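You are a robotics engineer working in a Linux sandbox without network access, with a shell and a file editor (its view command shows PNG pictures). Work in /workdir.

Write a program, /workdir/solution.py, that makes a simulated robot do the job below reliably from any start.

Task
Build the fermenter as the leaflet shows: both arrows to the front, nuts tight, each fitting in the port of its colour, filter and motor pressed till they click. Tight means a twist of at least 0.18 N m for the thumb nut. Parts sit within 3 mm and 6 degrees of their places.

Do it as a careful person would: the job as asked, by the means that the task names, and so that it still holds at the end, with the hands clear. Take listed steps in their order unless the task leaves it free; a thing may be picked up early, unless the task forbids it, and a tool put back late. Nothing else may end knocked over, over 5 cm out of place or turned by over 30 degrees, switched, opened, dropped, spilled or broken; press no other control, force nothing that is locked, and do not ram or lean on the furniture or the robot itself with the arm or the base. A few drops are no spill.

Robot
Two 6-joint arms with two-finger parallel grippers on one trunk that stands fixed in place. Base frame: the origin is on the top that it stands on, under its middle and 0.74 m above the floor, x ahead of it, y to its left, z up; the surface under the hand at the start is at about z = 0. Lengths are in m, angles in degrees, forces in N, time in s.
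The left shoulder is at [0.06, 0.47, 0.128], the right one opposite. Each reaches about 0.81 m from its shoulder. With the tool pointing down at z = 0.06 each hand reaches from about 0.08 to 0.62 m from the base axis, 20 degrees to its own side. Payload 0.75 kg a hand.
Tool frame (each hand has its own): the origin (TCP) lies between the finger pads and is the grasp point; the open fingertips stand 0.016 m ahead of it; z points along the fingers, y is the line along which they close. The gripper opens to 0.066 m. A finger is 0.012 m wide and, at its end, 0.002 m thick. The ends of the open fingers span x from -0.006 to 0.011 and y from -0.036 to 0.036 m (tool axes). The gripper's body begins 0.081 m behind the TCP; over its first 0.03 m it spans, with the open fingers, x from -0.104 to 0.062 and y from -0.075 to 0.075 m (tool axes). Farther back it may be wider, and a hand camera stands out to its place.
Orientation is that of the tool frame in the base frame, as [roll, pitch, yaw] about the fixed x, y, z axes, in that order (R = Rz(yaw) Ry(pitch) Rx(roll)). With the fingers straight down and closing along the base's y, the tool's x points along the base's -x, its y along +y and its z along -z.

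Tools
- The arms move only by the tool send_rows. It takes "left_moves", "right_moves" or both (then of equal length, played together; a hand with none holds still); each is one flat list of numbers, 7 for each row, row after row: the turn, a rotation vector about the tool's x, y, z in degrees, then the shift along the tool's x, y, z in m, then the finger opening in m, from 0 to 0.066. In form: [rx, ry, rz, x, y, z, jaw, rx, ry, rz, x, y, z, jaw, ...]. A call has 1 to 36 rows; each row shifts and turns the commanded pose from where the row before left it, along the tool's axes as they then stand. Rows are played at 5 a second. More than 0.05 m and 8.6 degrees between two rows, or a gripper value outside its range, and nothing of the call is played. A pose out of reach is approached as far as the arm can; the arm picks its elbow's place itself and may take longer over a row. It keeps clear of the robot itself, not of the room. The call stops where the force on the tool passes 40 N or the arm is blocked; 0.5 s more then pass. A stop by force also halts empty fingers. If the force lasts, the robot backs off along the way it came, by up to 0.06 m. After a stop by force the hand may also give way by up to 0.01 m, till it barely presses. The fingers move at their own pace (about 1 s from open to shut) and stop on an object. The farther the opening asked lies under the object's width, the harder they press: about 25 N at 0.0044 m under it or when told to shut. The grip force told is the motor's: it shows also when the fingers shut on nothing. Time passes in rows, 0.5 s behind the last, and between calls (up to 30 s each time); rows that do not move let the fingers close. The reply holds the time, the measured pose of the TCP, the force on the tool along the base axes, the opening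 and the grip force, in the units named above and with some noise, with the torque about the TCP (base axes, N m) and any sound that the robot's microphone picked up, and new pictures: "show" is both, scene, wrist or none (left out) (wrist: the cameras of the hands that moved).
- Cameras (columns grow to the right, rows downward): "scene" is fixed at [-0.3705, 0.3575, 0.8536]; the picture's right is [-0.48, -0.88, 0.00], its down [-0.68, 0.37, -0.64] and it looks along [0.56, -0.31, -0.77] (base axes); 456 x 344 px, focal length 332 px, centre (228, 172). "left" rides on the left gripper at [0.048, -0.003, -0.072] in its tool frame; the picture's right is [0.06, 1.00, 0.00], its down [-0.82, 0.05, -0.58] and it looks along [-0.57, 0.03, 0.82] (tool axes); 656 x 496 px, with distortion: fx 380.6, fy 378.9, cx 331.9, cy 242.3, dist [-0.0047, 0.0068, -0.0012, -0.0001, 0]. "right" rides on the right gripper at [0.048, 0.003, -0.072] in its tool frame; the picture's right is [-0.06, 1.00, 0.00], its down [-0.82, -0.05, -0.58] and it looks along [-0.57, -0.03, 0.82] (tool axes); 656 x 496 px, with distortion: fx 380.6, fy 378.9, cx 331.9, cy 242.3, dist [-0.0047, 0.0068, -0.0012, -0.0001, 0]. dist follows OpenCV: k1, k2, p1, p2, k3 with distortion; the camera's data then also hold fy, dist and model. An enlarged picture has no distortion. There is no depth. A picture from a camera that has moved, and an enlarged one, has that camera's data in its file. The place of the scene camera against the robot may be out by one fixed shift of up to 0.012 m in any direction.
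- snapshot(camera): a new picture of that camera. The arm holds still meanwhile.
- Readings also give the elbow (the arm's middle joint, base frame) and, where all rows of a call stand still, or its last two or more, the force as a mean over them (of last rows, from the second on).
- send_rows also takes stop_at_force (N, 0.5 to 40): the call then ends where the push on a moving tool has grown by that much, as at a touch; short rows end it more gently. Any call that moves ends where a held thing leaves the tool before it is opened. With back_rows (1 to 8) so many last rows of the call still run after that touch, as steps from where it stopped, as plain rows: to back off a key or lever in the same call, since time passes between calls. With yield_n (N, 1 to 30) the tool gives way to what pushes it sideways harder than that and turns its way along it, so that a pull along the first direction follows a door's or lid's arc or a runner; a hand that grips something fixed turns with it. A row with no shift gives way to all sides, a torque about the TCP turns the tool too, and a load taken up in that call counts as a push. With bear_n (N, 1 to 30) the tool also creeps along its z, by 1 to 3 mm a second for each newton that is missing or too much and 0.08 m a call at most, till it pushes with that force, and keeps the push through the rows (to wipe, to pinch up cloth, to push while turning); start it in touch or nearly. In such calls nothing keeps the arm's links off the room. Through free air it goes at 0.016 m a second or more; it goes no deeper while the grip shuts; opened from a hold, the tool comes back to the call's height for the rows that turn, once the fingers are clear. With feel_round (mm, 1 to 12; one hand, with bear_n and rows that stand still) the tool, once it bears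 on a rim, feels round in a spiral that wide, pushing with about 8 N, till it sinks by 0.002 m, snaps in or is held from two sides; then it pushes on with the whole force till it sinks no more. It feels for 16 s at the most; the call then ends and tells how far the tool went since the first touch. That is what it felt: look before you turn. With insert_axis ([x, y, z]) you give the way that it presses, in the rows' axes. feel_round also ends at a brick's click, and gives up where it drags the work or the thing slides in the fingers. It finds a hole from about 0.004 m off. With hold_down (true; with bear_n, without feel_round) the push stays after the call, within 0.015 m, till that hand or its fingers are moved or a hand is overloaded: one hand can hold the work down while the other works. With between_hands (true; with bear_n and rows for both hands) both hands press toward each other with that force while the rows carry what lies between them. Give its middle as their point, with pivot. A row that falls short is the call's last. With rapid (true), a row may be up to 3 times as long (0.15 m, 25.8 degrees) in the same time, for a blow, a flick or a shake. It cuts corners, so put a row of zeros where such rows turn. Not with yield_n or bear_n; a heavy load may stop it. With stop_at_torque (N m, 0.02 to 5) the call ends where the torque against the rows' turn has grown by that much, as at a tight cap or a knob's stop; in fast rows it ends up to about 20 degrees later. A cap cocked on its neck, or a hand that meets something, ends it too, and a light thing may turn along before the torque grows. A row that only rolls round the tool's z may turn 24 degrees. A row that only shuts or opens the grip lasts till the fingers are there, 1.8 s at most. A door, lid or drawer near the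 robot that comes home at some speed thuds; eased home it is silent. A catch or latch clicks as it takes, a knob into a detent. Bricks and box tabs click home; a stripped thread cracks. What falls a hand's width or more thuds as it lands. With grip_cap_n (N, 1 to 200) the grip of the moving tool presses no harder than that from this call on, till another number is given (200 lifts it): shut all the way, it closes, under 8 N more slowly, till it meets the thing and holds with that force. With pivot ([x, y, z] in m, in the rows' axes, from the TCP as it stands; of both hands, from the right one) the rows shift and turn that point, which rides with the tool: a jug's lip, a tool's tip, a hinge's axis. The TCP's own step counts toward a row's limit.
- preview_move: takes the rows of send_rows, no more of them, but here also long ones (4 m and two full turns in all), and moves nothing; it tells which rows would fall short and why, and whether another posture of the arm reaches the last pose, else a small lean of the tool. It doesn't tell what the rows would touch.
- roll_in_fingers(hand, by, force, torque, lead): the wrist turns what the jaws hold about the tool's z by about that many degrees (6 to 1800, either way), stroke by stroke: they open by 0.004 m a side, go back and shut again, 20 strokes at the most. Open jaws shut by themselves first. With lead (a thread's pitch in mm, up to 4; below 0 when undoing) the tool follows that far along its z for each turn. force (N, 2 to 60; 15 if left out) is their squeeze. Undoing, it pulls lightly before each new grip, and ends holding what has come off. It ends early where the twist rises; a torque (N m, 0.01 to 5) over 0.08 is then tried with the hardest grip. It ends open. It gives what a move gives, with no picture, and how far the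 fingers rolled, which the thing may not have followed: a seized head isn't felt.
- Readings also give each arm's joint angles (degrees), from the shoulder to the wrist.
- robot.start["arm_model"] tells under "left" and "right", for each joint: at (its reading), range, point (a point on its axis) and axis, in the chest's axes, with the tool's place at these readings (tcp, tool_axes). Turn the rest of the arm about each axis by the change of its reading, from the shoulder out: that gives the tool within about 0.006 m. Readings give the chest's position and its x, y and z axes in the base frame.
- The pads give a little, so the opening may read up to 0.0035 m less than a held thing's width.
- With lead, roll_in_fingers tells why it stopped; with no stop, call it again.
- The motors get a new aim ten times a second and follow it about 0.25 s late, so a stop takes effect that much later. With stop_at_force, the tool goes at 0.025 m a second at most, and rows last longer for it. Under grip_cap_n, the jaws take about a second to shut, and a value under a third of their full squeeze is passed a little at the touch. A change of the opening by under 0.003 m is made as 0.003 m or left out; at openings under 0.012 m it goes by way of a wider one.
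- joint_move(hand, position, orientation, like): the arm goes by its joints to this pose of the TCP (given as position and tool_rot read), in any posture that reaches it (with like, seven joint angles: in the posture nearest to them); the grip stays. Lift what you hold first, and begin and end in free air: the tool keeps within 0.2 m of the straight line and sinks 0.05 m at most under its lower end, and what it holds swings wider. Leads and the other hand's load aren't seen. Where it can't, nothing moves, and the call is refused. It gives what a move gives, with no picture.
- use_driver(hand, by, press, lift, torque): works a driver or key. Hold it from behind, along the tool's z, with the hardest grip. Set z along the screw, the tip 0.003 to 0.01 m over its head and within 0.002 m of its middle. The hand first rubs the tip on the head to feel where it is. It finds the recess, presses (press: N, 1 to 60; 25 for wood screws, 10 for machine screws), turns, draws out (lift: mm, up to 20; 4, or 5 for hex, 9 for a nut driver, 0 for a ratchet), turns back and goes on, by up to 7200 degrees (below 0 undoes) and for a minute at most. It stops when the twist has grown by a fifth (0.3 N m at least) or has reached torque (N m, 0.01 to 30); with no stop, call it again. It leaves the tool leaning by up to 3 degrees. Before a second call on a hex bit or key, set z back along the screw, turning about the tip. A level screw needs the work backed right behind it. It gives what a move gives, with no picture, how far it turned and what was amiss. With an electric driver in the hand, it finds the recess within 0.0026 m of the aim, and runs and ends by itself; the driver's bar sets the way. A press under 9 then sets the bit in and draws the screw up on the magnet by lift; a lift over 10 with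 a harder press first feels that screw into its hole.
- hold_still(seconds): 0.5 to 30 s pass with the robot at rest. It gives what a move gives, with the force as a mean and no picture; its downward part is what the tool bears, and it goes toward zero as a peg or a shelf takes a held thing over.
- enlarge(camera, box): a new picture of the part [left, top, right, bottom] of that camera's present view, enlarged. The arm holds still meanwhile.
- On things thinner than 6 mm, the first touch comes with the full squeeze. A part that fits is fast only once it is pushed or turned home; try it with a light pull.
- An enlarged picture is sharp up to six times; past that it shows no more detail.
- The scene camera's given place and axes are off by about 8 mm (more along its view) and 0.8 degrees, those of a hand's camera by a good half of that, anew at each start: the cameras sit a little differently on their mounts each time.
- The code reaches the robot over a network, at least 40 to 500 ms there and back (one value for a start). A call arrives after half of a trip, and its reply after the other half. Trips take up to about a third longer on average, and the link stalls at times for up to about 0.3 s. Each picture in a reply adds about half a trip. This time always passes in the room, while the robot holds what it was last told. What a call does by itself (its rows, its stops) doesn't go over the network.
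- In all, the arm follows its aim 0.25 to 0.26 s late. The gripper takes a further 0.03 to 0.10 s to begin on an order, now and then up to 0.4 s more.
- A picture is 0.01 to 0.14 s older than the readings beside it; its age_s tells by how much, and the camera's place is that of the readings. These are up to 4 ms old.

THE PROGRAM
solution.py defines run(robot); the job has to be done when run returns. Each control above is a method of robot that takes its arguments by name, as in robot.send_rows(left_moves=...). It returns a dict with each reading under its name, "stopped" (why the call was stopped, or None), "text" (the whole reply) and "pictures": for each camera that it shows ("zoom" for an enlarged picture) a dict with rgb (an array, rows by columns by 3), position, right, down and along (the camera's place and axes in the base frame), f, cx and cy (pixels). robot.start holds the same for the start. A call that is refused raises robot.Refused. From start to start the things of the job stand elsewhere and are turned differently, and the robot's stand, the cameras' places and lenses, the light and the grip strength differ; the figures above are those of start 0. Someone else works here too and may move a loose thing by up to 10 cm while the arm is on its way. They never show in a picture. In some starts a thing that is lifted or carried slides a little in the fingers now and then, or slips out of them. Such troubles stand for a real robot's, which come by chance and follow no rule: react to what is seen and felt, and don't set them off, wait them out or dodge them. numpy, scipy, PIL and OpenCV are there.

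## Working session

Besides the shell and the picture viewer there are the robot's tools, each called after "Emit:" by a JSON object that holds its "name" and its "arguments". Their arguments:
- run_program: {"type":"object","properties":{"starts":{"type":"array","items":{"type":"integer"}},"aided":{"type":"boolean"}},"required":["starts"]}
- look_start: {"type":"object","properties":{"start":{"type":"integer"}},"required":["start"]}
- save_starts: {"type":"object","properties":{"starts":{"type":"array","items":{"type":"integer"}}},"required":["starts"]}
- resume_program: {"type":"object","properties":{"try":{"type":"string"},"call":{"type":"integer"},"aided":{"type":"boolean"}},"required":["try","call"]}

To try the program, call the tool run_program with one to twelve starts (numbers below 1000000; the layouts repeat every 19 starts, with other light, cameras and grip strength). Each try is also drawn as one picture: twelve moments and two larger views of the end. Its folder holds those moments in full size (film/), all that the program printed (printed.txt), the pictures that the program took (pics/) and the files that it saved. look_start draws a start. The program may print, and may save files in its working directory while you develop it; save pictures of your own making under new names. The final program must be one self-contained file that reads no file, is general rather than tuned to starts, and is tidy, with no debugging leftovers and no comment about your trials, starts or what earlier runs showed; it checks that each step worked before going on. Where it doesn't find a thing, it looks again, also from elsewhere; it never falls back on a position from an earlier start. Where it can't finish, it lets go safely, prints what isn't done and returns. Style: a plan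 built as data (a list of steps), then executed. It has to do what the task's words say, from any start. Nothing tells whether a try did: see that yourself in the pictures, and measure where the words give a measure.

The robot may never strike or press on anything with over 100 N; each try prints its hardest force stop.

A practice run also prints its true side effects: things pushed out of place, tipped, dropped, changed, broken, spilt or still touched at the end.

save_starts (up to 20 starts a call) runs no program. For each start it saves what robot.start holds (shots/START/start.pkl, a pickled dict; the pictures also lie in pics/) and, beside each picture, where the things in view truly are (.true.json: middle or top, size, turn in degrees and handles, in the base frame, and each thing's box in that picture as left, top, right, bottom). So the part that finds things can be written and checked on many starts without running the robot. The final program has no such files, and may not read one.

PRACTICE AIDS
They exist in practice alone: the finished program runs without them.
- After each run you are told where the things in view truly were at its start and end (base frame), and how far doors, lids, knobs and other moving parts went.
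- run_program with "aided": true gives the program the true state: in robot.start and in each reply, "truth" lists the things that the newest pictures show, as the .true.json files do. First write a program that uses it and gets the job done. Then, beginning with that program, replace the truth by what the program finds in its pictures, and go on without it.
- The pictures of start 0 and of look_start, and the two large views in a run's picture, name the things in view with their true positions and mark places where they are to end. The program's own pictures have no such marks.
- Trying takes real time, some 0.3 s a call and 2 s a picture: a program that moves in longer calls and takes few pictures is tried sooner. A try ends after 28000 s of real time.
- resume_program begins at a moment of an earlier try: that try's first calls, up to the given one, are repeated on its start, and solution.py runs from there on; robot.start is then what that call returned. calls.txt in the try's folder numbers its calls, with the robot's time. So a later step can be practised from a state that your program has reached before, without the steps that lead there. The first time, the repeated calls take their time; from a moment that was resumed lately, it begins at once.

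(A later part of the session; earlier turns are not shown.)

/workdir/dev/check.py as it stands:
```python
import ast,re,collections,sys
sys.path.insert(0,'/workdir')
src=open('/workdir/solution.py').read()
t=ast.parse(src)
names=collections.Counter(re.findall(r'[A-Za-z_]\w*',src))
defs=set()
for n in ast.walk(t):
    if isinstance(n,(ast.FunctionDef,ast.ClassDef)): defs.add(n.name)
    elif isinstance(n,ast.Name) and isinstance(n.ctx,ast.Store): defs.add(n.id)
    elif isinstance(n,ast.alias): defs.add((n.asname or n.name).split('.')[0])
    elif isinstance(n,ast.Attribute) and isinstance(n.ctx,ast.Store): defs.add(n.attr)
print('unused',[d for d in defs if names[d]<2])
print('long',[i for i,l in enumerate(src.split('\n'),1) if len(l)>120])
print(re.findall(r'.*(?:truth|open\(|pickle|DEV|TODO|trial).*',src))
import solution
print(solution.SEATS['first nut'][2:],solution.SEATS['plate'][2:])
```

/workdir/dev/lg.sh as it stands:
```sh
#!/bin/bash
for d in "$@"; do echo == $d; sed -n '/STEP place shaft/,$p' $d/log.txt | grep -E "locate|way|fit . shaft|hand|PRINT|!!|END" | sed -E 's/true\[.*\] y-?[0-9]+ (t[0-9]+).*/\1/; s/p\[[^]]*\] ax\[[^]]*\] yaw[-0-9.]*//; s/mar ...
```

```bash
cd /workdir && bash dev/lg.sh runs/06[89]_* runs/07[01]_*
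```

```text
== runs/068_start3
58 locate shaft 58:107/174 ERR[3.1 8.7 0.4] t107
58 way shaft T right tilt 70 2.4s
61 fit r shaft 90/156 ERR[-1.6 5.8 0.4] t107
61 fit r shaft 120/155 ERR[-3.6 5.2 0.4] t107
63 fit r shaft 110/147 ERR[-3.5 4.6 0.6] t107
72 hand r shaft 42/65 [ 0.1 45.6 0. -0.3 -0.2 -1.4] ax [ 29. -40.8] ERR[-3.7 4.1 0.1] t61
75 hand r shaft 49/65 [-0.2 0.3 -0.1 -0. 0.6 -0.3] ax [ 0.3 -0.9] ERR[-1.9 2.9 -0.7] t0
82 way shaft s right tilt 0 1.0s
84 fit r shaft 128/157 ERR[-0.9 3.5 -2. ] t0
86 fit r shaft 23/113 ERR[ 14.3 -32.8 -2. ] t0
86 fit r shaft 17/109 ERR[ 10.7 -24.2 -1.7] t0
86 PRINT place shaft: the shaft is not where it was
90 locate shaft 90:114/168 ERR[-2.1 4.2 -0.6] t0
90 way shaft s right tilt 0 1.0s
92 fit r shaft 126/159 ERR[-1.5 3. -1.3] t0
94 fit r shaft 104/130 ERR[-1.8 2.9 -1.4] t0
103 hand l shaft 86/118 [-0.2 -0. -0. -1.1 -0.8 -0.9] ax [-0.1 -0.8] ERR[-3. 3.2 0.6] t1
114 fit l shaft 17/20 ERR[-3.3 3.4 -0.1] t0
114 END t=281 real=157
== runs/069_start8
59 locate shaft 59:104/174 ERR[-1. -0.7 0.8] t107
59 way shaft T left tilt -70 2.6s
61 fit l shaft 40/48 ERR[-4.4 2.3 0.8] t107
63 fit l shaft 36/40 ERR[-2.2 5. 0.5] t107
73 hand l shaft 25/27 [-0.1 0.6 0.1 -0.9 -0.2 0.6] ax [-34.4 -42.4] ERR[-2.4 4.8 0.4] t107
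76 hand l shaft 24/27 [ 0. -0.6 -0.1 -0.5 -0.2 -0.2] ax [-0.2 0.1] ERR[-3. 3. -2.3] t0
82 way shaft s left tilt 0 1.1s
84 fit l shaft 124/161 ERR[-3.3 0.4 -1.5] t0
86 fit l shaft 103/130 ERR[-3.2 0.8 -1. ] t0
94 hand r shaft 107/117 [-0.1 0. -0. 0.6 0.8 -1.2] ax [ 0.1 -0. ] ERR[-1.6 2.2 -0.7] t0
114 fit r shaft 19/20 ERR[-1.5 2.5 -0.1] t0
114 END t=261 real=127
== runs/070_start11
60 locate shaft 60:118/196 ERR[4.3 1. 0.7] t107
60 way shaft T left tilt 70 2.6s
62 fit l shaft 117/156 ERR[-0.2 0.6 -0.2] t107
64 fit l shaft 110/150 ERR[-0.2 1. -0.2] t107
68 hand l shaft 44/76 [-1. 39. -0. 2.3 0. 0.6] ax [12.1 51.6] ERR[-0.2 2.4 -3. ] t66
70 hand l shaft 52/75 [ 0.1 -0.3 0.1 0.9 -0.2 0.6] ax [-0.2 0.6] ERR[-1. 4.6 -1.1] t1
77 way shaft s left tilt -20 1.2s
79 fit l shaft 83/92 ERR[ 0.7 1.8 -1. ] t0
81 fit l shaft 65/76 ERR[ 0.3 1.6 -1. ] t0
90 hand r shaft 98/117 [ 0.2 -0.3 -0.1 -0. 0.7 -0.6] ax [-0.3 0.3] ERR[1.9 2. 0.2] t0
104 fit r shaft 19/20 ERR[ 2.4 1.5 -0.1] t0
104 END t=268 real=141
== runs/071_start17
69 locate shaft 69:105/187 ERR[-0.8 -2.8 1. ] t107
69 way shaft T right tilt 70 2.6s
73 fit r shaft 116/154 ERR[ 1.4 -5. 0.5] t107
75 fit r shaft 114/153 ERR[ 1.1 -4.9 0.5] t107
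82 hand r shaft 75/84 [-0.1 51.5 -0. 3.1 0.3 -0. ] ax [-44.4 -15.2] ERR[-1.1 -5.4 -1. ] t53
85 hand r shaft 64/87 [ 0.1 2. 0. 0.2 -0.1 0.1] ax [ 2. -1.] ERR[-12.5 -6.2 -1.7] t4
91 way shaft s right tilt 0 1.1s
93 fit r shaft 131/160 ERR[-11.2 -5.3 -2.8] t0
95 fit r shaft 113/138 ERR[-11. -5.2 -2.8] t0
106 hand l shaft 97/117 [-0.2 0.3 -0. -0.7 -0.6 -1.4] ax [0.3 0.1] ERR[-2.4 -5.8 -0.2] t0
119 fit l shaft 14/20 ERR[-2.9 -5.9 -0.1] t0
120 fit r shaft 18/25 ERR[-3.1 -5.1 0.7] t0
123 fit r shaft 20/25 ERR[-2.7 -5.5 0.6] t0
123 END t=314 real=150
```

```bash
cd /workdir && cat src/*.py > solution.py && python dev/check.py; wc -l solution.py; awk 'length>120' solution.py | wc -l; grep -n -i -E "trial|run 0|start [0-9]|debug|TODO" solution.py | head; ls
```

```text
unused ['run']
long []
[]
((0.01299999999999999,), 0.006, 0.0025, False, False) ((0.043999999999999984, 0.02099999999999999), 0.0, 0.0015, True, True)
1943 solution.py
0
dev
out
pics
runs
shots
solution.py
solution_044.py
solution_048.py
solution_050.py
solution_057.py
src
src_old1
src_old10
src_old2
src_old3
src_old4
src_old5
src_old6
src_old7
src_old8
src_old9
start0
```

```bash
cd /workdir && diff solution_057.py solution.py
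```

```text
431a432,445
> @cache
> def toppled_shaft_shape():
>     """The shaft from the side, where its whole rod and both faces of its foot show."""
>     shape = Shape()
>     for z in (0, 0.004):
>         shape.circle(AXIS, z, 0.047, n=52)
>         shape.circle(AXIS, z, 0.040, n=40)
>     shape.solid.rings += [(z, 0.040, 0.047) for z in np.linspace(0.0002, 0.0038, 7)]
>     shape.cylinder(AXIS, 0.004, SHAFT_TOP - 0.005, 0.005, n=36)
>     for z in (0.023, 0.055):
>         shape.cylinder(AXIS, z, z + 0.01, 0.019, n=0)
>     return shape
> 
> 
754c768
<         self.attitudes = resting_poses(bulk) if name in COLOURS else [pose()]
---
>         self.attitudes = resting_poses(bulk) if name in (*COLOURS, "shaft") else [pose()]
763a778,785
>     def toppled(self, T):
>         """Whether this is the shaft and T has it on its side, where it is hard to tell from the table."""
>         return self.name == "shaft" and bool(T[2, 2] < 0.5)
> 
>     def rise(self):
>         """How far the part is lifted before it is carried, so that it hangs free."""
>         return 0.11 if self.toppled(self.T) else 0.04 - self.tip * self.T[2, 2]
> 
770c792,793
<         holds = np.where(np.abs(TILTS) > 110, self.hold / 2, self.hold)
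---
>         steep, share = (50, 0.75) if self.name == "shaft" else (110, 0.5)
>         holds = self.hold * np.where(np.abs(TILTS) > steep, share, 1)
1094c1117,1118
<         return match(view, thing.shape, inv(view.place) @ np.array(guesses), carry(inv(view.place), doubt), reach)
---
>         shape = toppled_shaft_shape() if thing.toppled(guesses[0]) else thing.shape
>         return match(view, shape, inv(view.place) @ np.array(guesses), carry(inv(view.place), doubt), reach)
1116c1140
<         thing.not_at += [thing.T] * (thing.name in COLOURS)
---
>         thing.not_at += [thing.T] * (thing.name in COLOURS or thing.toppled(thing.T))
1264a1289,1297
> def clutter(view, z):
>     """The places at height z that are richest in edges, apart from those of known things."""
>     lab, _ = plan_view(view, z)
>     free = view.unhidden(apply(inv(view.place), TABLE + z * Z).reshape(-1, 3)).reshape(TABLE.shape[:2])
>     slope = np.hypot(*(cv2.Sobel(lab[..., 0], -1, 1 - k, k, scale=1 / 8) for k in (0, 1)))
>     edges = slope ** 2 / (slope ** 2 + 4 ** 2) * cv2.erode(free.astype(np.uint8), np.ones((9, 9)))
>     return peaks(cv2.GaussianBlur(edges, (0, 0), 9), z, 0.1, 4)
> 
> 
1335a1369,1376
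>     def toppled_fits(self, view, shaft):
>         """Fits of the shaft on its side, clear of all else, with its blades on a patch of edges."""
>         for point in clutter(view, 0.035):
>             poses = spun(shaft.attitudes[1], 0.03 * Z, point, range(0, 360, 4))
>             gaps = np.min([self.room((poses @ (0, 0, z, 1))[:, :3], [shaft]) for z in (0, 0.07, 0.14)], axis=0)
>             for third in filter(len, np.array_split(poses[gaps > -0.01], 3)):
>                 yield self.fit(view, shaft, third, 0.008, 6)
> 
1352a1394,1395
>         if thing.name == "shaft" and thing.T is not None and not any(fit.good(0.7, 80) for fit in fits):
>             fits += self.toppled_fits(view, thing)
1364c1407,1408
<         sure = [view for view, fit in fits.items() if fit.good(0.6, hits) or thing.name in SLOTS and fit.good(0.8, 25)]
---
>         sure = [view for view, fit in fits.items() if fit.good(0.6, hits) or thing.name in SLOTS and fit.good(0.8, 25)
>                 or thing.toppled(view.place @ fit.T) and fit.good(0.5, 80)]
1483c1527
<             take = [self.grip_costs(arm, part, part.T, 0.04 - part.tip * part.T[2, 2], 0.016) for arm in self.arms]
---
>             take = [self.grip_costs(arm, part, part.T, part.rise(), 0.016) for arm in self.arms]
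1528c1572
<         rise = 0.04 - part.tip * part.T[2, 2]
---
>         rise, may_swing = part.rise(), part.toppled(part.T)
1531a1576,1577
>         if may_swing:
>             self.fit_in_hand(self.look(arm), arm)
1560c1606,1607
<         swung = [pads @ pose(ry(angle)) @ held @ pose(rz(yaw)) for angle in range(-21, 22, 3) for yaw in yaws]
---
>         angles = range(-72, 73, 3) if part.name == "shaft" else range(-21, 22, 3)
>         swung = [pads @ pose(ry(angle)) @ held @ pose(rz(yaw)) for angle in angles for yaw in yaws]
```

```bash
cd /workdir && cp solution.py solution_072.py && cp -r src src_old11 && echo ok
```

```text
ok
```

Emit:
{"name": "run_program", "arguments": {"starts": [232,233,234,235,236,237,238,239,240,241,242,243], "aided": false}}

```text
start 232: the program ran to its end; ended at 1390 s after 667 calls; force stops 0; side effects: none; picture: runs/072_start232/film.png
truly, at the start (base frame, m): stirrer shaft middle [0.235, 0.379, 0.073], turned -152.0 degrees; head plate middle [0.075, 0.161, 0.017], turned 173.0 degrees; acidity probe middle [0.21, -0.365, 0.082], turned -126.0 degrees; oxygen probe middle [0.243, -0.32, 0.082], turned -126.0 degrees; temperature probe middle [0.197, -0.287, 0.084], turned -126.0 degrees; air pipe middle [0.23, -0.243, 0.079], turned -126.0 degrees; condenser middle [0.275, -0.276, 0.131], turned -126.0 degrees; thumb nut middle [0.091, 0.279, 0.009], turned 98.0 degrees; thumb nut middle [0.218, 0.209, 0.009], turned 161.0 degrees; air filter middle [0.165, -0.332, 0.122], turned 54.0 degrees; stirrer motor middle [0.009, -0.178, 0.018], turned 41.0 degrees; fermenter stand middle [0.168, -0.05, 0.079], turned -90.0 degrees; leaflet middle [0.458, 0.154, 0.133], turned -104.0 degrees; probe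 holder middle [0.22, -0.304, 0.057], turned -126.0 degrees
truly, at the end (base frame, m): stirrer shaft middle [0.168, -0.047, 0.109], turned 158.0 degrees; head plate middle [0.168, -0.047, 0.155], turned -89.0 degrees; acidity probe middle [0.14, -0.028, 0.124], turned -29.0 degrees; oxygen probe middle [0.141, -0.068, 0.124], turned -109.0 degrees; temperature probe middle [0.179, -0.079, 0.126], turned -69.0 degrees; air pipe middle [0.178, -0.014, 0.121], turned -70.0 degrees; condenser middle [0.203, -0.046, 0.173], turned -79.0 degrees; thumb nut middle [0.167, 0.03, 0.154], turned 31.0 degrees; thumb nut middle [0.169, -0.126, 0.155], turned -58.0 degrees; air filter middle [0.178, -0.014, 0.194], turned 122.0 degrees; stirrer motor middle [0.168, -0.047, 0.204], turned 12.0 degrees; probe holder middle [0.22, -0.304, 0.057], turned -126.0 degrees; reagent jar cap middle [0.548, 0.56, 0.098], turned -75.0 degrees; reagent jar middle [0.548, 0.56, 0.052], turned -75.0 degrees; leaflet middle [0.458, 0.154, 0.133], turned -104.0 degrees
The fermenter is built.

start 233: the program ran to its end; ended at 1226 s after 663 calls; force stops 0; side effects: none; picture: runs/072_start233/film.png
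truly, at the start (base frame, m): stirrer shaft middle [0.191, 0.284, 0.073], turned -65.0 degrees; head plate middle [0.018, 0.277, 0.017], turned -114.0 degrees; acidity probe middle [0.332, -0.281, 0.082], turned -72.0 degrees; oxygen probe middle [0.314, -0.229, 0.082], turned -72.0 degrees; temperature probe middle [0.261, -0.247, 0.084], turned -72.0 degrees; air pipe middle [0.244, -0.195, 0.079], turned -72.0 degrees; condenser middle [0.297, -0.177, 0.131], turned -72.0 degrees; thumb nut middle [0.184, 0.4, 0.009], turned 147.0 degrees; thumb nut middle [0.24, 0.378, 0.009], turned 77.0 degrees; air filter middle [0.278, -0.299, 0.122], turned 108.0 degrees; stirrer motor middle [0.095, -0.184, 0.018], turned 106.0 degrees; probe holder middle [0.288, -0.238, 0.057], turned -72.0 degrees; fermenter stand middle [0.168, 0.05, 0.079], turned -90.0 degrees; leaflet middle [0.452, 0.331, 0.133], turned -76.0 degrees
truly, at the end (base frame, m): stirrer shaft middle [0.168, 0.05, 0.109], turned -85.0 degrees; head plate middle [0.168, 0.051, 0.155], turned -91.0 degrees; acidity probe middle [0.14, 0.071, 0.124], turned -79.0 degrees; oxygen probe middle [0.141, 0.032, 0.124], turned -52.0 degrees; temperature probe middle [0.178, 0.019, 0.126], turned -21.0 degrees; air pipe middle [0.178, 0.083, 0.121], turned 72.0 degrees; condenser middle [0.202, 0.051, 0.173], turned -41.0 degrees; thumb nut middle [0.168, -0.028, 0.155], turned 113.0 degrees; thumb nut middle [0.168, 0.128, 0.154], turned -42.0 degrees; air filter middle [0.178, 0.083, 0.194], turned 180.0 degrees; stirrer motor middle [0.168, 0.051, 0.204], turned -74.0 degrees; leaflet middle [0.452, 0.331, 0.133], turned -76.0 degrees; probe holder middle [0.288, -0.238, 0.057], turned -72.0 degrees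; reagent jar cap middle [0.548, 0.66, 0.098], turned -75.0 degrees; glass slide carton middle [0.548, -0.53, 0.014], turned -83.0 degrees
The fermenter is built.

start 234: the program ran to its end; ended at 1382 s after 719 calls; force stops 0; side effects: none; picture: runs/072_start234/film.png
truly, at the start (base frame, m): stirrer shaft middle [0.232, 0.174, 0.073], turned 70.0 degrees; head plate middle [0.046, 0.16, 0.017], turned 17.0 degrees; acidity probe middle [0.25, -0.355, 0.082], turned -119.0 degrees; oxygen probe middle [0.277, -0.307, 0.082], turned -119.0 degrees; temperature probe middle [0.228, -0.279, 0.084], turned -119.0 degrees; air pipe middle [0.255, -0.231, 0.079], turned -119.0 degrees; condenser middle [0.304, -0.259, 0.131], turned -119.0 degrees; thumb nut middle [0.177, 0.303, 0.009], turned 84.0 degrees; thumb nut middle [0.229, 0.34, 0.009], turned -70.0 degrees; air filter middle [0.201, -0.327, 0.122], turned 61.0 degrees; stirrer motor middle [0.002, -0.207, 0.018], turned 169.0 degrees; probe holder middle [0.252, -0.293, 0.057], turned -119.0 degrees; reagent jar cap middle [0.548, 0.56, 0.098], turned -75.0 degrees; reagent jar middle [0.548, 0.56, 0.052], turned -75.0 degrees; fermenter stand middle [0.168, -0.05, 0.079], turned -90.0 degrees; leaflet middle [0.479, 0.138, 0.133], turned -83.0 degrees
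truly, at the end (base frame, m): stirrer shaft middle [0.168, -0.05, 0.109], turned 50.0 degrees; head plate middle [0.168, -0.05, 0.155], turned -90.0 degrees; acidity probe middle [0.14, -0.031, 0.124], turned -19.0 degrees; oxygen probe middle [0.14, -0.07, 0.124], turned -101.0 degrees; temperature probe middle [0.178, -0.084, 0.126], turned -50.0 degrees; air pipe middle [0.179, -0.018, 0.121], turned -79.0 degrees; condenser middle [0.201, -0.05, 0.173], turned -80.0 degrees; thumb nut middle [0.168, 0.028, 0.154], turned -9.0 degrees; thumb nut middle [0.168, -0.128, 0.155], turned -171.0 degrees; air filter middle [0.179, -0.018, 0.194], turned 120.0 degrees; stirrer motor middle [0.168, -0.05, 0.204], turned 10.0 degrees; probe holder middle [0.252, -0.293, 0.057], turned -119.0 degrees
place second nut: the second nut slipped from the fingers
place second nut: the second nut slipped from the fingers
The fermenter is built.

start 235: the program ran to its end; ended at 1095 s after 554 calls; force stops 0; side effects: none; picture: runs/072_start235/film.png
truly, at the start (base frame, m): stirrer shaft middle [0.327, -0.113, 0.073], turned -101.0 degrees; head plate middle [0.163, 0.149, 0.017], turned 3.0 degrees; acidity probe middle [0.265, -0.37, 0.082], turned -114.0 degrees; oxygen probe middle [0.287, -0.32, 0.082], turned -114.0 degrees; temperature probe middle [0.236, -0.297, 0.084], turned -114.0 degrees; air pipe middle [0.258, -0.247, 0.079], turned -114.0 degrees; condenser middle [0.309, -0.269, 0.131], turned -114.0 degrees; thumb nut middle [0.182, 0.303, 0.009], turned 40.0 degrees; thumb nut middle [0.234, 0.348, 0.009], turned -93.0 degrees; air filter middle [0.213, -0.347, 0.122], turned 66.0 degrees; stirrer motor middle [0.075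, -0.282, 0.018], turned -161.0 degrees; reagent jar cap middle [0.548, 0.56, 0.098], turned -75.0 degrees; probe holder middle [0.261, -0.308, 0.057], turned -114.0 degrees; reagent jar middle [0.548, 0.56, 0.052], turned -75.0 degrees; leaflet middle [0.463, 0.222, 0.133], turned -95.0 degrees
truly, at the end (base frame, m): stirrer shaft middle [0.169, -0.049, 0.109], turned -81.0 degrees; head plate middle [0.169, -0.049, 0.155], turned -90.0 degrees; acidity probe middle [0.141, -0.03, 0.124], turned -10.0 degrees; oxygen probe middle [0.141, -0.069, 0.124], turned -90.0 degrees; temperature probe middle [0.179, -0.081, 0.126], turned -40.0 degrees; air pipe middle [0.179, -0.016, 0.121], turned -68.0 degrees; condenser middle [0.204, -0.048, 0.173], turned -109.0 degrees; thumb nut middle [0.168, -0.128, 0.155], turned -103.0 degrees; thumb nut middle [0.168, 0.028, 0.154], turned 141.0 degrees; air filter middle [0.179, -0.016, 0.194], turned 140.0 degrees; stirrer motor middle [0.169, -0.049, 0.204], turned 79.0 degrees; probe holder middle [0.261, -0.308, 0.057], turned -114.0 degrees; reagent jar cap middle [0.548, 0.56, 0.098], turned -75.0 degrees; leaflet middle [0.463, 0.222, 0.133], turned -95.0 degrees; reagent jar middle [0.548, 0.56, 0.052], turned -75.0 degrees
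The fermenter is built.

start 236: the program ran to its end; ended at 1228 s after 656 calls; force stops 0; side effects: none; picture: runs/072_start236/film.png
truly, at the start (base frame, m): stirrer shaft middle [0.178, 0.243, 0.073], turned 91.0 degrees; head plate middle [0.017, 0.275, 0.017], turned 98.0 degrees; acidity probe middle [0.281, -0.235, 0.082], turned -73.0 degrees; oxygen probe middle [0.264, -0.182, 0.082], turned -73.0 degrees; temperature probe middle [0.211, -0.199, 0.084], turned -73.0 degrees; air pipe middle [0.194, -0.147, 0.079], turned -73.0 degrees; condenser middle [0.248, -0.13, 0.131], turned -73.0 degrees; thumb nut middle [0.257, 0.323, 0.009], turned 74.0 degrees; thumb nut middle [0.212, 0.407, 0.009], turned -64.0 degrees; air filter middle [0.227, -0.252, 0.122], turned 107.0 degrees; stirrer motor middle [0.078, -0.283, 0.018], turned -113.0 degrees; probe holder middle [0.237, -0.191, 0.057], turned -73.0 degrees; fermenter stand middle [0.168, 0.05, 0.079], turned -90.0 degrees; leaflet middle [0.405, 0.369, 0.133], turned -88.0 degrees
truly, at the end (base frame, m): stirrer shaft middle [0.167, 0.05, 0.109], turned 71.0 degrees; head plate middle [0.168, 0.049, 0.155], turned -91.0 degrees; acidity probe middle [0.141, 0.069, 0.124], turned -91.0 degrees; oxygen probe middle [0.139, 0.029, 0.124], turned -59.0 degrees; temperature probe middle [0.177, 0.017, 0.126], turned -60.0 degrees; air pipe middle [0.178, 0.082, 0.121], turned -83.0 degrees; condenser middle [0.201, 0.05, 0.173], turned -50.0 degrees; thumb nut middle [0.168, 0.128, 0.154], turned -28.0 degrees; thumb nut middle [0.168, -0.028, 0.155], turned -81.0 degrees; air filter middle [0.178, 0.082, 0.194], turned 168.0 degrees; stirrer motor middle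 [0.168, 0.049, 0.204], turned -140.0 degrees; leaflet middle [0.405, 0.369, 0.133], turned -88.0 degrees; probe holder middle [0.237, -0.191, 0.057], turned -73.0 degrees; glass slide carton middle [0.548, -0.53, 0.014], turned -83.0 degrees; reagent jar middle [0.548, 0.66, 0.052], turned -75.0 degrees
place second nut: the second nut is not where it was
The fermenter is built.

start 237: the program ran to its end; ended at 1330 s after 638 calls; force stops 0; side effects: none; picture: runs/072_start237/film.png
truly, at the start (base frame, m): stirrer shaft middle [0.178, 0.176, 0.073], turned -61.0 degrees; head plate middle [0.019, 0.228, 0.017], turned 85.0 degrees; acidity probe middle [0.304, -0.403, 0.082], turned -78.0 degrees; oxygen probe middle [0.292, -0.349, 0.082], turned -78.0 degrees; temperature probe middle [0.238, -0.361, 0.084], turned -78.0 degrees; air pipe middle [0.226, -0.307, 0.079], turned -78.0 degrees; condenser middle [0.281, -0.296, 0.131], turned -78.0 degrees; thumb nut middle [0.29, 0.165, 0.009], turned 100.0 degrees; thumb nut middle [0.21, 0.317, 0.009], turned 117.0 degrees; air filter middle [0.249, -0.415, 0.122], turned 102.0 degrees; stirrer motor middle [0.085, -0.265, 0.018], turned -136.0 degrees; probe holder middle [0.265, -0.355, 0.057], turned -78.0 degrees; reagent jar cap middle [0.548, 0.56, 0.098], turned -75.0 degrees; reagent jar middle [0.548, 0.56, 0.052], turned -75.0 degrees; leaflet middle [0.501, 0.212, 0.133], turned -94.0 degrees; glass slide carton middle [0.548, -0.63, 0.014], turned -83.0 degrees
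truly, at the end (base frame, m): stirrer shaft middle [0.167, -0.05, 0.109], turned -71.0 degrees; head plate middle [0.168, -0.05, 0.155], turned -90.0 degrees; acidity probe middle [0.14, -0.03, 0.124], turned 40.0 degrees; oxygen probe middle [0.14, -0.07, 0.124], turned -90.0 degrees; temperature probe middle [0.178, -0.082, 0.126], turned 11.0 degrees; air pipe middle [0.178, -0.018, 0.121], turned -61.0 degrees; condenser middle [0.203, -0.05, 0.173], turned -40.0 degrees; thumb nut middle [0.168, -0.128, 0.155], turned 114.0 degrees; thumb nut middle [0.168, 0.028, 0.154], turned 13.0 degrees; air filter middle [0.178, -0.018, 0.194], turned -161.0 degrees; stirrer motor middle [0.168, -0.05, 0.204], turned 87.0 degrees; probe holder middle [0.265, -0.355, 0.057], turned -78.0 degrees; reagent jar cap middle [0.548, 0.56, 0.098], turned -75.0 degrees; reagent jar middle [0.548, 0.56, 0.052], turned -75.0 degrees; leaflet middle [0.501, 0.212, 0.133], turned -94.0 degrees
The fermenter is built.

start 238: the program ran to its end; ended at 1285 s after 629 calls; force stops 0; side effects: none; picture: runs/072_start238/film.png
truly, at the start (base frame, m): stirrer shaft middle [0.249, 0.254, 0.073], turned -166.0 degrees; head plate middle [0.07, 0.265, 0.017], turned -94.0 degrees; acidity probe middle [0.347, -0.274, 0.082], turned -54.0 degrees; oxygen probe middle [0.315, -0.23, 0.082], turned -54.0 degrees; temperature probe middle [0.269, -0.263, 0.084], turned -54.0 degrees; air pipe middle [0.237, -0.219, 0.079], turned -54.0 degrees; condenser middle [0.282, -0.186, 0.131], turned -54.0 degrees; thumb nut middle [0.273, 0.41, 0.009], turned 63.0 degrees; thumb nut middle [0.216, 0.345, 0.009], turned 149.0 degrees; air filter middle [0.302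, -0.307, 0.122], turned 126.0 degrees; stirrer motor middle [0.09, -0.189, 0.018], turned -3.0 degrees; probe holder middle [0.292, -0.246, 0.057], turned -54.0 degrees; fermenter stand middle [0.168, 0.05, 0.079], turned -90.0 degrees; leaflet middle [0.455, 0.292, 0.133], turned -90.0 degrees
truly, at the end (base frame, m): stirrer shaft middle [0.168, 0.05, 0.109], turned 164.0 degrees; head plate middle [0.168, 0.05, 0.155], turned -91.0 degrees; acidity probe middle [0.141, 0.069, 0.124], turned -60.0 degrees; oxygen probe middle [0.141, 0.03, 0.124], turned -52.0 degrees; temperature probe middle [0.178, 0.016, 0.126], turned -21.0 degrees; air pipe middle [0.178, 0.082, 0.121], turned 79.0 degrees; condenser middle [0.202, 0.049, 0.173], turned -21.0 degrees; thumb nut middle [0.168, 0.128, 0.154], turned -66.0 degrees; thumb nut middle [0.168, -0.028, 0.155], turned 102.0 degrees; air filter middle [0.178, 0.082, 0.194], turned -153.0 degrees; stirrer motor middle [0.168, 0.05, 0.204], turned -65.0 degrees; probe holder middle [0.292, -0.247, 0.057], turned -54.0 degrees; leaflet middle [0.455, 0.292, 0.133], turned -90.0 degrees; reagent jar cap middle [0.548, 0.66, 0.098], turned -75.0 degrees; glass slide carton middle [0.548, -0.53, 0.014], turned -83.0 degrees; reagent jar middle [0.548, 0.66, 0.052], turned -75.0 degrees
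place motor: the fingers missed the motor
The fermenter is built.

start 239: the program ran to its end; ended at 1363 s after 637 calls; force stops 0; side effects: none; picture: runs/072_start239/film.png
truly, at the start (base frame, m): stirrer shaft middle [0.285, 0.144, 0.073], turned -175.0 degrees; head plate middle [0.039, 0.256, 0.017], turned -74.0 degrees; acidity probe middle [0.29, -0.334, 0.082], turned -119.0 degrees; oxygen probe middle [0.317, -0.286, 0.082], turned -119.0 degrees; temperature probe middle [0.268, -0.259, 0.084], turned -119.0 degrees; air pipe middle [0.295, -0.211, 0.079], turned -119.0 degrees; condenser middle [0.344, -0.238, 0.131], turned -119.0 degrees; thumb nut middle [0.162, 0.218, 0.009], turned 85.0 degrees; thumb nut middle [0.332, 0.275, 0.009], turned 95.0 degrees; air filter middle [0.241, -0.307, 0.122], turned 61.0 degrees; stirrer motor middle [0.05, -0.288, 0.018], turned -84.0 degrees; reagent jar cap middle [0.548, 0.56, 0.098], turned -75.0 degrees; probe holder middle [0.293, -0.272, 0.057], turned -119.0 degrees; reagent jar middle [0.548, 0.56, 0.052], turned -75.0 degrees; leaflet middle [0.504, 0.219, 0.133], turned -85.0 degrees; glass slide carton middle [0.548, -0.63, 0.014], turned -83.0 degrees
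truly, at the end (base frame, m): stirrer shaft middle [0.169, -0.05, 0.109], turned 155.0 degrees; head plate middle [0.169, -0.05, 0.155], turned -90.0 degrees; acidity probe middle [0.141, -0.03, 0.124], turned -20.0 degrees; oxygen probe middle [0.14, -0.069, 0.124], turned -107.0 degrees; temperature probe middle [0.178, -0.083, 0.126], turned -41.0 degrees; air pipe middle [0.179, -0.019, 0.121], turned -70.0 degrees; condenser middle [0.203, -0.051, 0.173], turned -86.0 degrees; thumb nut middle [0.168, -0.128, 0.155], turned -127.0 degrees; thumb nut middle [0.168, 0.028, 0.154], turned -9.0 degrees; air filter middle [0.179, -0.019, 0.194], turned 129.0 degrees; stirrer motor middle [0.169, -0.05, 0.204], turned -135.0 degrees; probe holder middle [0.293, -0.272, 0.057], turned -119.0 degrees; reagent jar cap middle [0.548, 0.56, 0.098], turned -75.0 degrees; leaflet middle [0.504, 0.219, 0.133], turned -85.0 degrees
place motor: the motor slipped from the fingers
The fermenter is built.

start 240: the program ran to its end; ended at 1213 s after 665 calls; force stops 0; side effects: none; picture: runs/072_start240/film.png
truly, at the start (base frame, m): stirrer shaft middle [0.196, 0.166, 0.073], turned -47.0 degrees; head plate middle [0.037, 0.25, 0.017], turned -99.0 degrees; acidity probe middle [0.353, -0.384, 0.082], turned -83.0 degrees; oxygen probe middle [0.346, -0.33, 0.082], turned -83.0 degrees; temperature probe middle [0.29, -0.337, 0.084], turned -83.0 degrees; air pipe middle [0.284, -0.282, 0.079], turned -83.0 degrees; condenser middle [0.339, -0.275, 0.131], turned -83.0 degrees; thumb nut middle [0.151, 0.304, 0.009], turned -18.0 degrees; thumb nut middle [0.201, 0.284, 0.009], turned -112.0 degrees; air filter middle [0.297, -0.391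, 0.122], turned 97.0 degrees; stirrer motor middle [0.055, -0.258, 0.018], turned -122.0 degrees; probe holder middle [0.318, -0.333, 0.057], turned -83.0 degrees; reagent jar cap middle [0.548, 0.56, 0.098], turned -75.0 degrees; reagent jar middle [0.548, 0.56, 0.052], turned -75.0 degrees; fermenter stand middle [0.168, -0.05, 0.079], turned -90.0 degrees
truly, at the end (base frame, m): stirrer shaft middle [0.168, -0.049, 0.109], turned -56.0 degrees; head plate middle [0.167, -0.049, 0.155], turned -90.0 degrees; acidity probe middle [0.14, -0.029, 0.124], turned 29.0 degrees; oxygen probe middle [0.139, -0.069, 0.124], turned -90.0 degrees; temperature probe middle [0.177, -0.082, 0.126], turned 10.0 degrees; air pipe middle [0.178, -0.017, 0.121], turned -59.0 degrees; condenser middle [0.201, -0.048, 0.173], turned -41.0 degrees; thumb nut middle [0.168, -0.128, 0.155], turned 170.0 degrees; thumb nut middle [0.168, 0.028, 0.154], turned 150.0 degrees; air filter middle [0.178, -0.017, 0.194], turned -173.0 degrees; stirrer motor middle [0.167, -0.049, 0.204], turned 70.0 degrees; probe holder middle [0.318, -0.333, 0.057], turned -83.0 degrees; reagent jar cap middle [0.548, 0.56, 0.098], turned -75.0 degrees; reagent jar middle [0.548, 0.56, 0.052], turned -75.0 degrees
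The fermenter is built.

start 241: the program ran to its end; ended at 1322 s after 613 calls; force stops 0; side effects: none; picture: runs/072_start241/film.png
truly, at the start (base frame, m): stirrer shaft middle [0.259, 0.384, 0.073], turned 176.0 degrees; head plate middle [0.054, 0.272, 0.017], turned 170.0 degrees; acidity probe middle [0.304, -0.307, 0.082], turned -67.0 degrees; temperature probe middle [0.231, -0.278, 0.084], turned -67.0 degrees; air pipe middle [0.209, -0.228, 0.079], turned -67.0 degrees; condenser middle [0.261, -0.206, 0.131], turned -67.0 degrees; thumb nut middle [0.188, 0.174, 0.009], turned -106.0 degrees; thumb nut middle [0.337, 0.166, 0.009], turned -173.0 degrees; air filter middle [0.253, -0.329, 0.122], turned 113.0 degrees; stirrer motor middle [0.01, -0.248, 0.018], turned 104.0 degrees; reagent jar cap middle [0.548, 0.56, 0.098], turned -75.0 degrees; probe holder middle [0.257, -0.267, 0.057], turned -67.0 degrees; reagent jar middle [0.548, 0.56, 0.052], turned -75.0 degrees; leaflet middle [0.51, 0.163, 0.133], turned -92.0 degrees; glass slide carton middle [0.548, -0.63, 0.014], turned -83.0 degrees; fermenter stand middle [0.168, -0.05, 0.079], turned -90.0 degrees
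truly, at the end (base frame, m): stirrer shaft middle [0.167, -0.05, 0.109], turned 116.0 degrees; head plate middle [0.168, -0.05, 0.155], turned -91.0 degrees; acidity probe middle [0.141, -0.03, 0.124], turned 29.0 degrees; oxygen probe middle [0.139, -0.07, 0.124], turned -91.0 degrees; temperature probe middle [0.178, -0.082, 0.126], turned 9.0 degrees; air pipe middle [0.179, -0.018, 0.121], turned -62.0 degrees; condenser middle [0.203, -0.051, 0.173], turned -41.0 degrees; thumb nut middle [0.168, 0.028, 0.154], turned -173.0 degrees; thumb nut middle [0.168, -0.128, 0.155], turned 11.0 degrees; air filter middle [0.179, -0.018, 0.194], turned -171.0 degrees; stirrer motor middle [0.168, -0.05, 0.204], turned 100.0 degrees; probe holder middle [0.257, -0.267, 0.057], turned -67.0 degrees; reagent jar cap middle [0.548, 0.56, 0.098], turned -75.0 degrees; reagent jar middle [0.548, 0.56, 0.052], turned -75.0 degrees
The fermenter is built.

start 242: the program ran to its end; ended at 1285 s after 658 calls; force stops 0; side effects: none; picture: runs/072_start242/film.png
truly, at the start (base frame, m): stirrer shaft middle [0.218, 0.132, 0.073], turned 1.0 degrees; head plate middle [0.049, 0.161, 0.017], turned 16.0 degrees; acidity probe middle [0.351, -0.355, 0.082], turned -63.0 degrees; oxygen probe middle [0.326, -0.306, 0.082], turned -63.0 degrees; temperature probe middle [0.276, -0.332, 0.084], turned -63.0 degrees; air pipe middle [0.251, -0.283, 0.079], turned -63.0 degrees; condenser middle [0.301, -0.257, 0.131], turned -63.0 degrees; thumb nut middle [0.038, 0.314, 0.009], turned -43.0 degrees; thumb nut middle [0.27, 0.23, 0.009], turned 177.0 degrees; air filter middle [0.301, -0.381, 0.122], turned 117.0 degrees; stirrer motor middle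 [0.065, -0.276, 0.018], turned 156.0 degrees; probe holder middle [0.301, -0.319, 0.057], turned -63.0 degrees; reagent jar cap middle [0.548, 0.56, 0.098], turned -75.0 degrees; reagent jar middle [0.548, 0.56, 0.052], turned -75.0 degrees; leaflet middle [0.432, 0.197, 0.133], turned -90.0 degrees; fermenter stand middle [0.168, -0.05, 0.079], turned -90.0 degrees
truly, at the end (base frame, m): stirrer shaft middle [0.168, -0.05, 0.109], turned -20.0 degrees; head plate middle [0.168, -0.049, 0.155], turned -91.0 degrees; acidity probe middle [0.14, -0.029, 0.124], turned 39.0 degrees; oxygen probe middle [0.141, -0.068, 0.124], turned -90.0 degrees; temperature probe middle [0.179, -0.081, 0.126], turned 19.0 degrees; air pipe middle [0.179, -0.017, 0.121], turned -50.0 degrees; condenser middle [0.202, -0.05, 0.173], turned -31.0 degrees; thumb nut middle [0.168, -0.128, 0.155], turned -146.0 degrees; thumb nut middle [0.168, 0.028, 0.154], turned 75.0 degrees; air filter middle [0.179, -0.017, 0.194], turned -150.0 degrees; stirrer motor middle [0.168, -0.049, 0.204], turned -13.0 degrees; probe holder middle [0.301, -0.319, 0.057], turned -63.0 degrees; reagent jar cap middle [0.548, 0.56, 0.098], turned -75.0 degrees; leaflet middle [0.432, 0.197, 0.133], turned -90.0 degrees; reagent jar middle [0.548, 0.56, 0.052], turned -75.0 degrees
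The fermenter is built.

start 243: the program ran to its end; ended at 1246 s after 648 calls; force stops 0; side effects: none; picture: runs/072_start243/film.png
truly, at the start (base frame, m): stirrer shaft middle [0.283, 0.203, 0.073], turned -88.0 degrees; head plate middle [0.111, 0.234, 0.017], turned 1.0 degrees; acidity probe middle [0.262, -0.325, 0.082], turned -74.0 degrees; oxygen probe middle [0.246, -0.272, 0.082], turned -74.0 degrees; temperature probe middle [0.192, -0.287, 0.084], turned -74.0 degrees; air pipe middle [0.177, -0.235, 0.079], turned -74.0 degrees; condenser middle [0.231, -0.219, 0.131], turned -74.0 degrees; thumb nut middle [0.186, 0.358, 0.009], turned 72.0 degrees; thumb nut middle [0.326, 0.373, 0.009], turned 102.0 degrees; air filter middle [0.208, -0.34, 0.122], turned 106.0 degrees; stirrer motor middle [0.018, -0.292, 0.018], turned 89.0 degrees; probe holder middle [0.219, -0.28, 0.057], turned -74.0 degrees; reagent jar cap middle [0.548, 0.61, 0.098], turned -75.0 degrees; leaflet middle [0.487, 0.298, 0.133], turned -85.0 degrees; reagent jar middle [0.548, 0.61, 0.052], turned -75.0 degrees; fermenter stand middle [0.168, 0.0, 0.079], turned -90.0 degrees
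truly, at the end (base frame, m): stirrer shaft middle [0.168, 0.0, 0.109], turned -113.0 degrees; head plate middle [0.167, 0.0, 0.155], turned -90.0 degrees; acidity probe middle [0.139, 0.019, 0.124], turned 20.0 degrees; oxygen probe middle [0.14, -0.021, 0.124], turned -89.0 degrees; temperature probe middle [0.177, -0.033, 0.126], turned -9.0 degrees; air pipe middle [0.178, 0.033, 0.121], turned -52.0 degrees; condenser middle [0.201, -0.001, 0.173], turned -49.0 degrees; thumb nut middle [0.168, -0.078, 0.155], turned 169.0 degrees; thumb nut middle [0.168, 0.078, 0.154], turned 17.0 degrees; air filter middle [0.178, 0.033, 0.194], turned -180.0 degrees; stirrer motor middle [0.167, 0.0, 0.204], turned -110.0 degrees; probe holder middle [0.219, -0.28, 0.057], turned -74.0 degrees; leaflet middle [0.487, 0.298, 0.133], turned -85.0 degrees; reagent jar cap middle [0.548, 0.61, 0.098], turned -75.0 degrees; reagent jar middle [0.548, 0.61, 0.052], turned -75.0 degrees; glass slide carton middle [0.548, -0.58, 0.014], turned -83.0 degrees
The fermenter is built.
```

```bash
cd /workdir && cmp solution.py solution_072.py && echo same && ls runs/072_start234 && ls runs/072_start234/film && grep -n -i -E "thud|click|crack" runs/072_start2*/calls.txt | head -40; tail -5 runs/072_start234/calls.txt; grep -n -E "PORTS|STUDS" solution.py | head
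```

```text
same
calls.txt
film
film.png
pics
printed.txt
solution.py
00_0s.png
01_78s.png
02_115s.png
03_180s.png
04_256s.png
05_322s.png
06_447s.png
07_565s.png
08_790s.png
09_1084s.png
10_1202s.png
11_1382s.png
715 1368.3 s send_rows
716 1369.6 s send_rows
717 1369.7 s enlarge
718 1376.3 s send_rows
719 1381.9 s send_rows
359:PORTS = {colour: rz(angle)[:2, 0] * PORT_OUT
410:        shape.circle(PORTS[colour], PLATE_TOP, 0.0133, colour, 40)
411:        shape.circle(PORTS[colour], PLATE_TOP, bore, n=14)
1358:            tags = {colour: (*at, PLATE_TOP) for colour, at in PORTS.items() if colour != "dark"}
1383:            port = apply(inv(view.place) @ plate.T, (*PORTS["yellow"], PLATE_TOP))
1892:    **{name: Seat("plate", shift(*PORTS[COLOURS[name]], PLATE_TOP), (length,), watched=True)
1894:    "filter": Seat("plate", shift(*PORTS["green"], PLATE_TOP + CAP_TOP), (0.010,), proud=0.002, watched=True),
```

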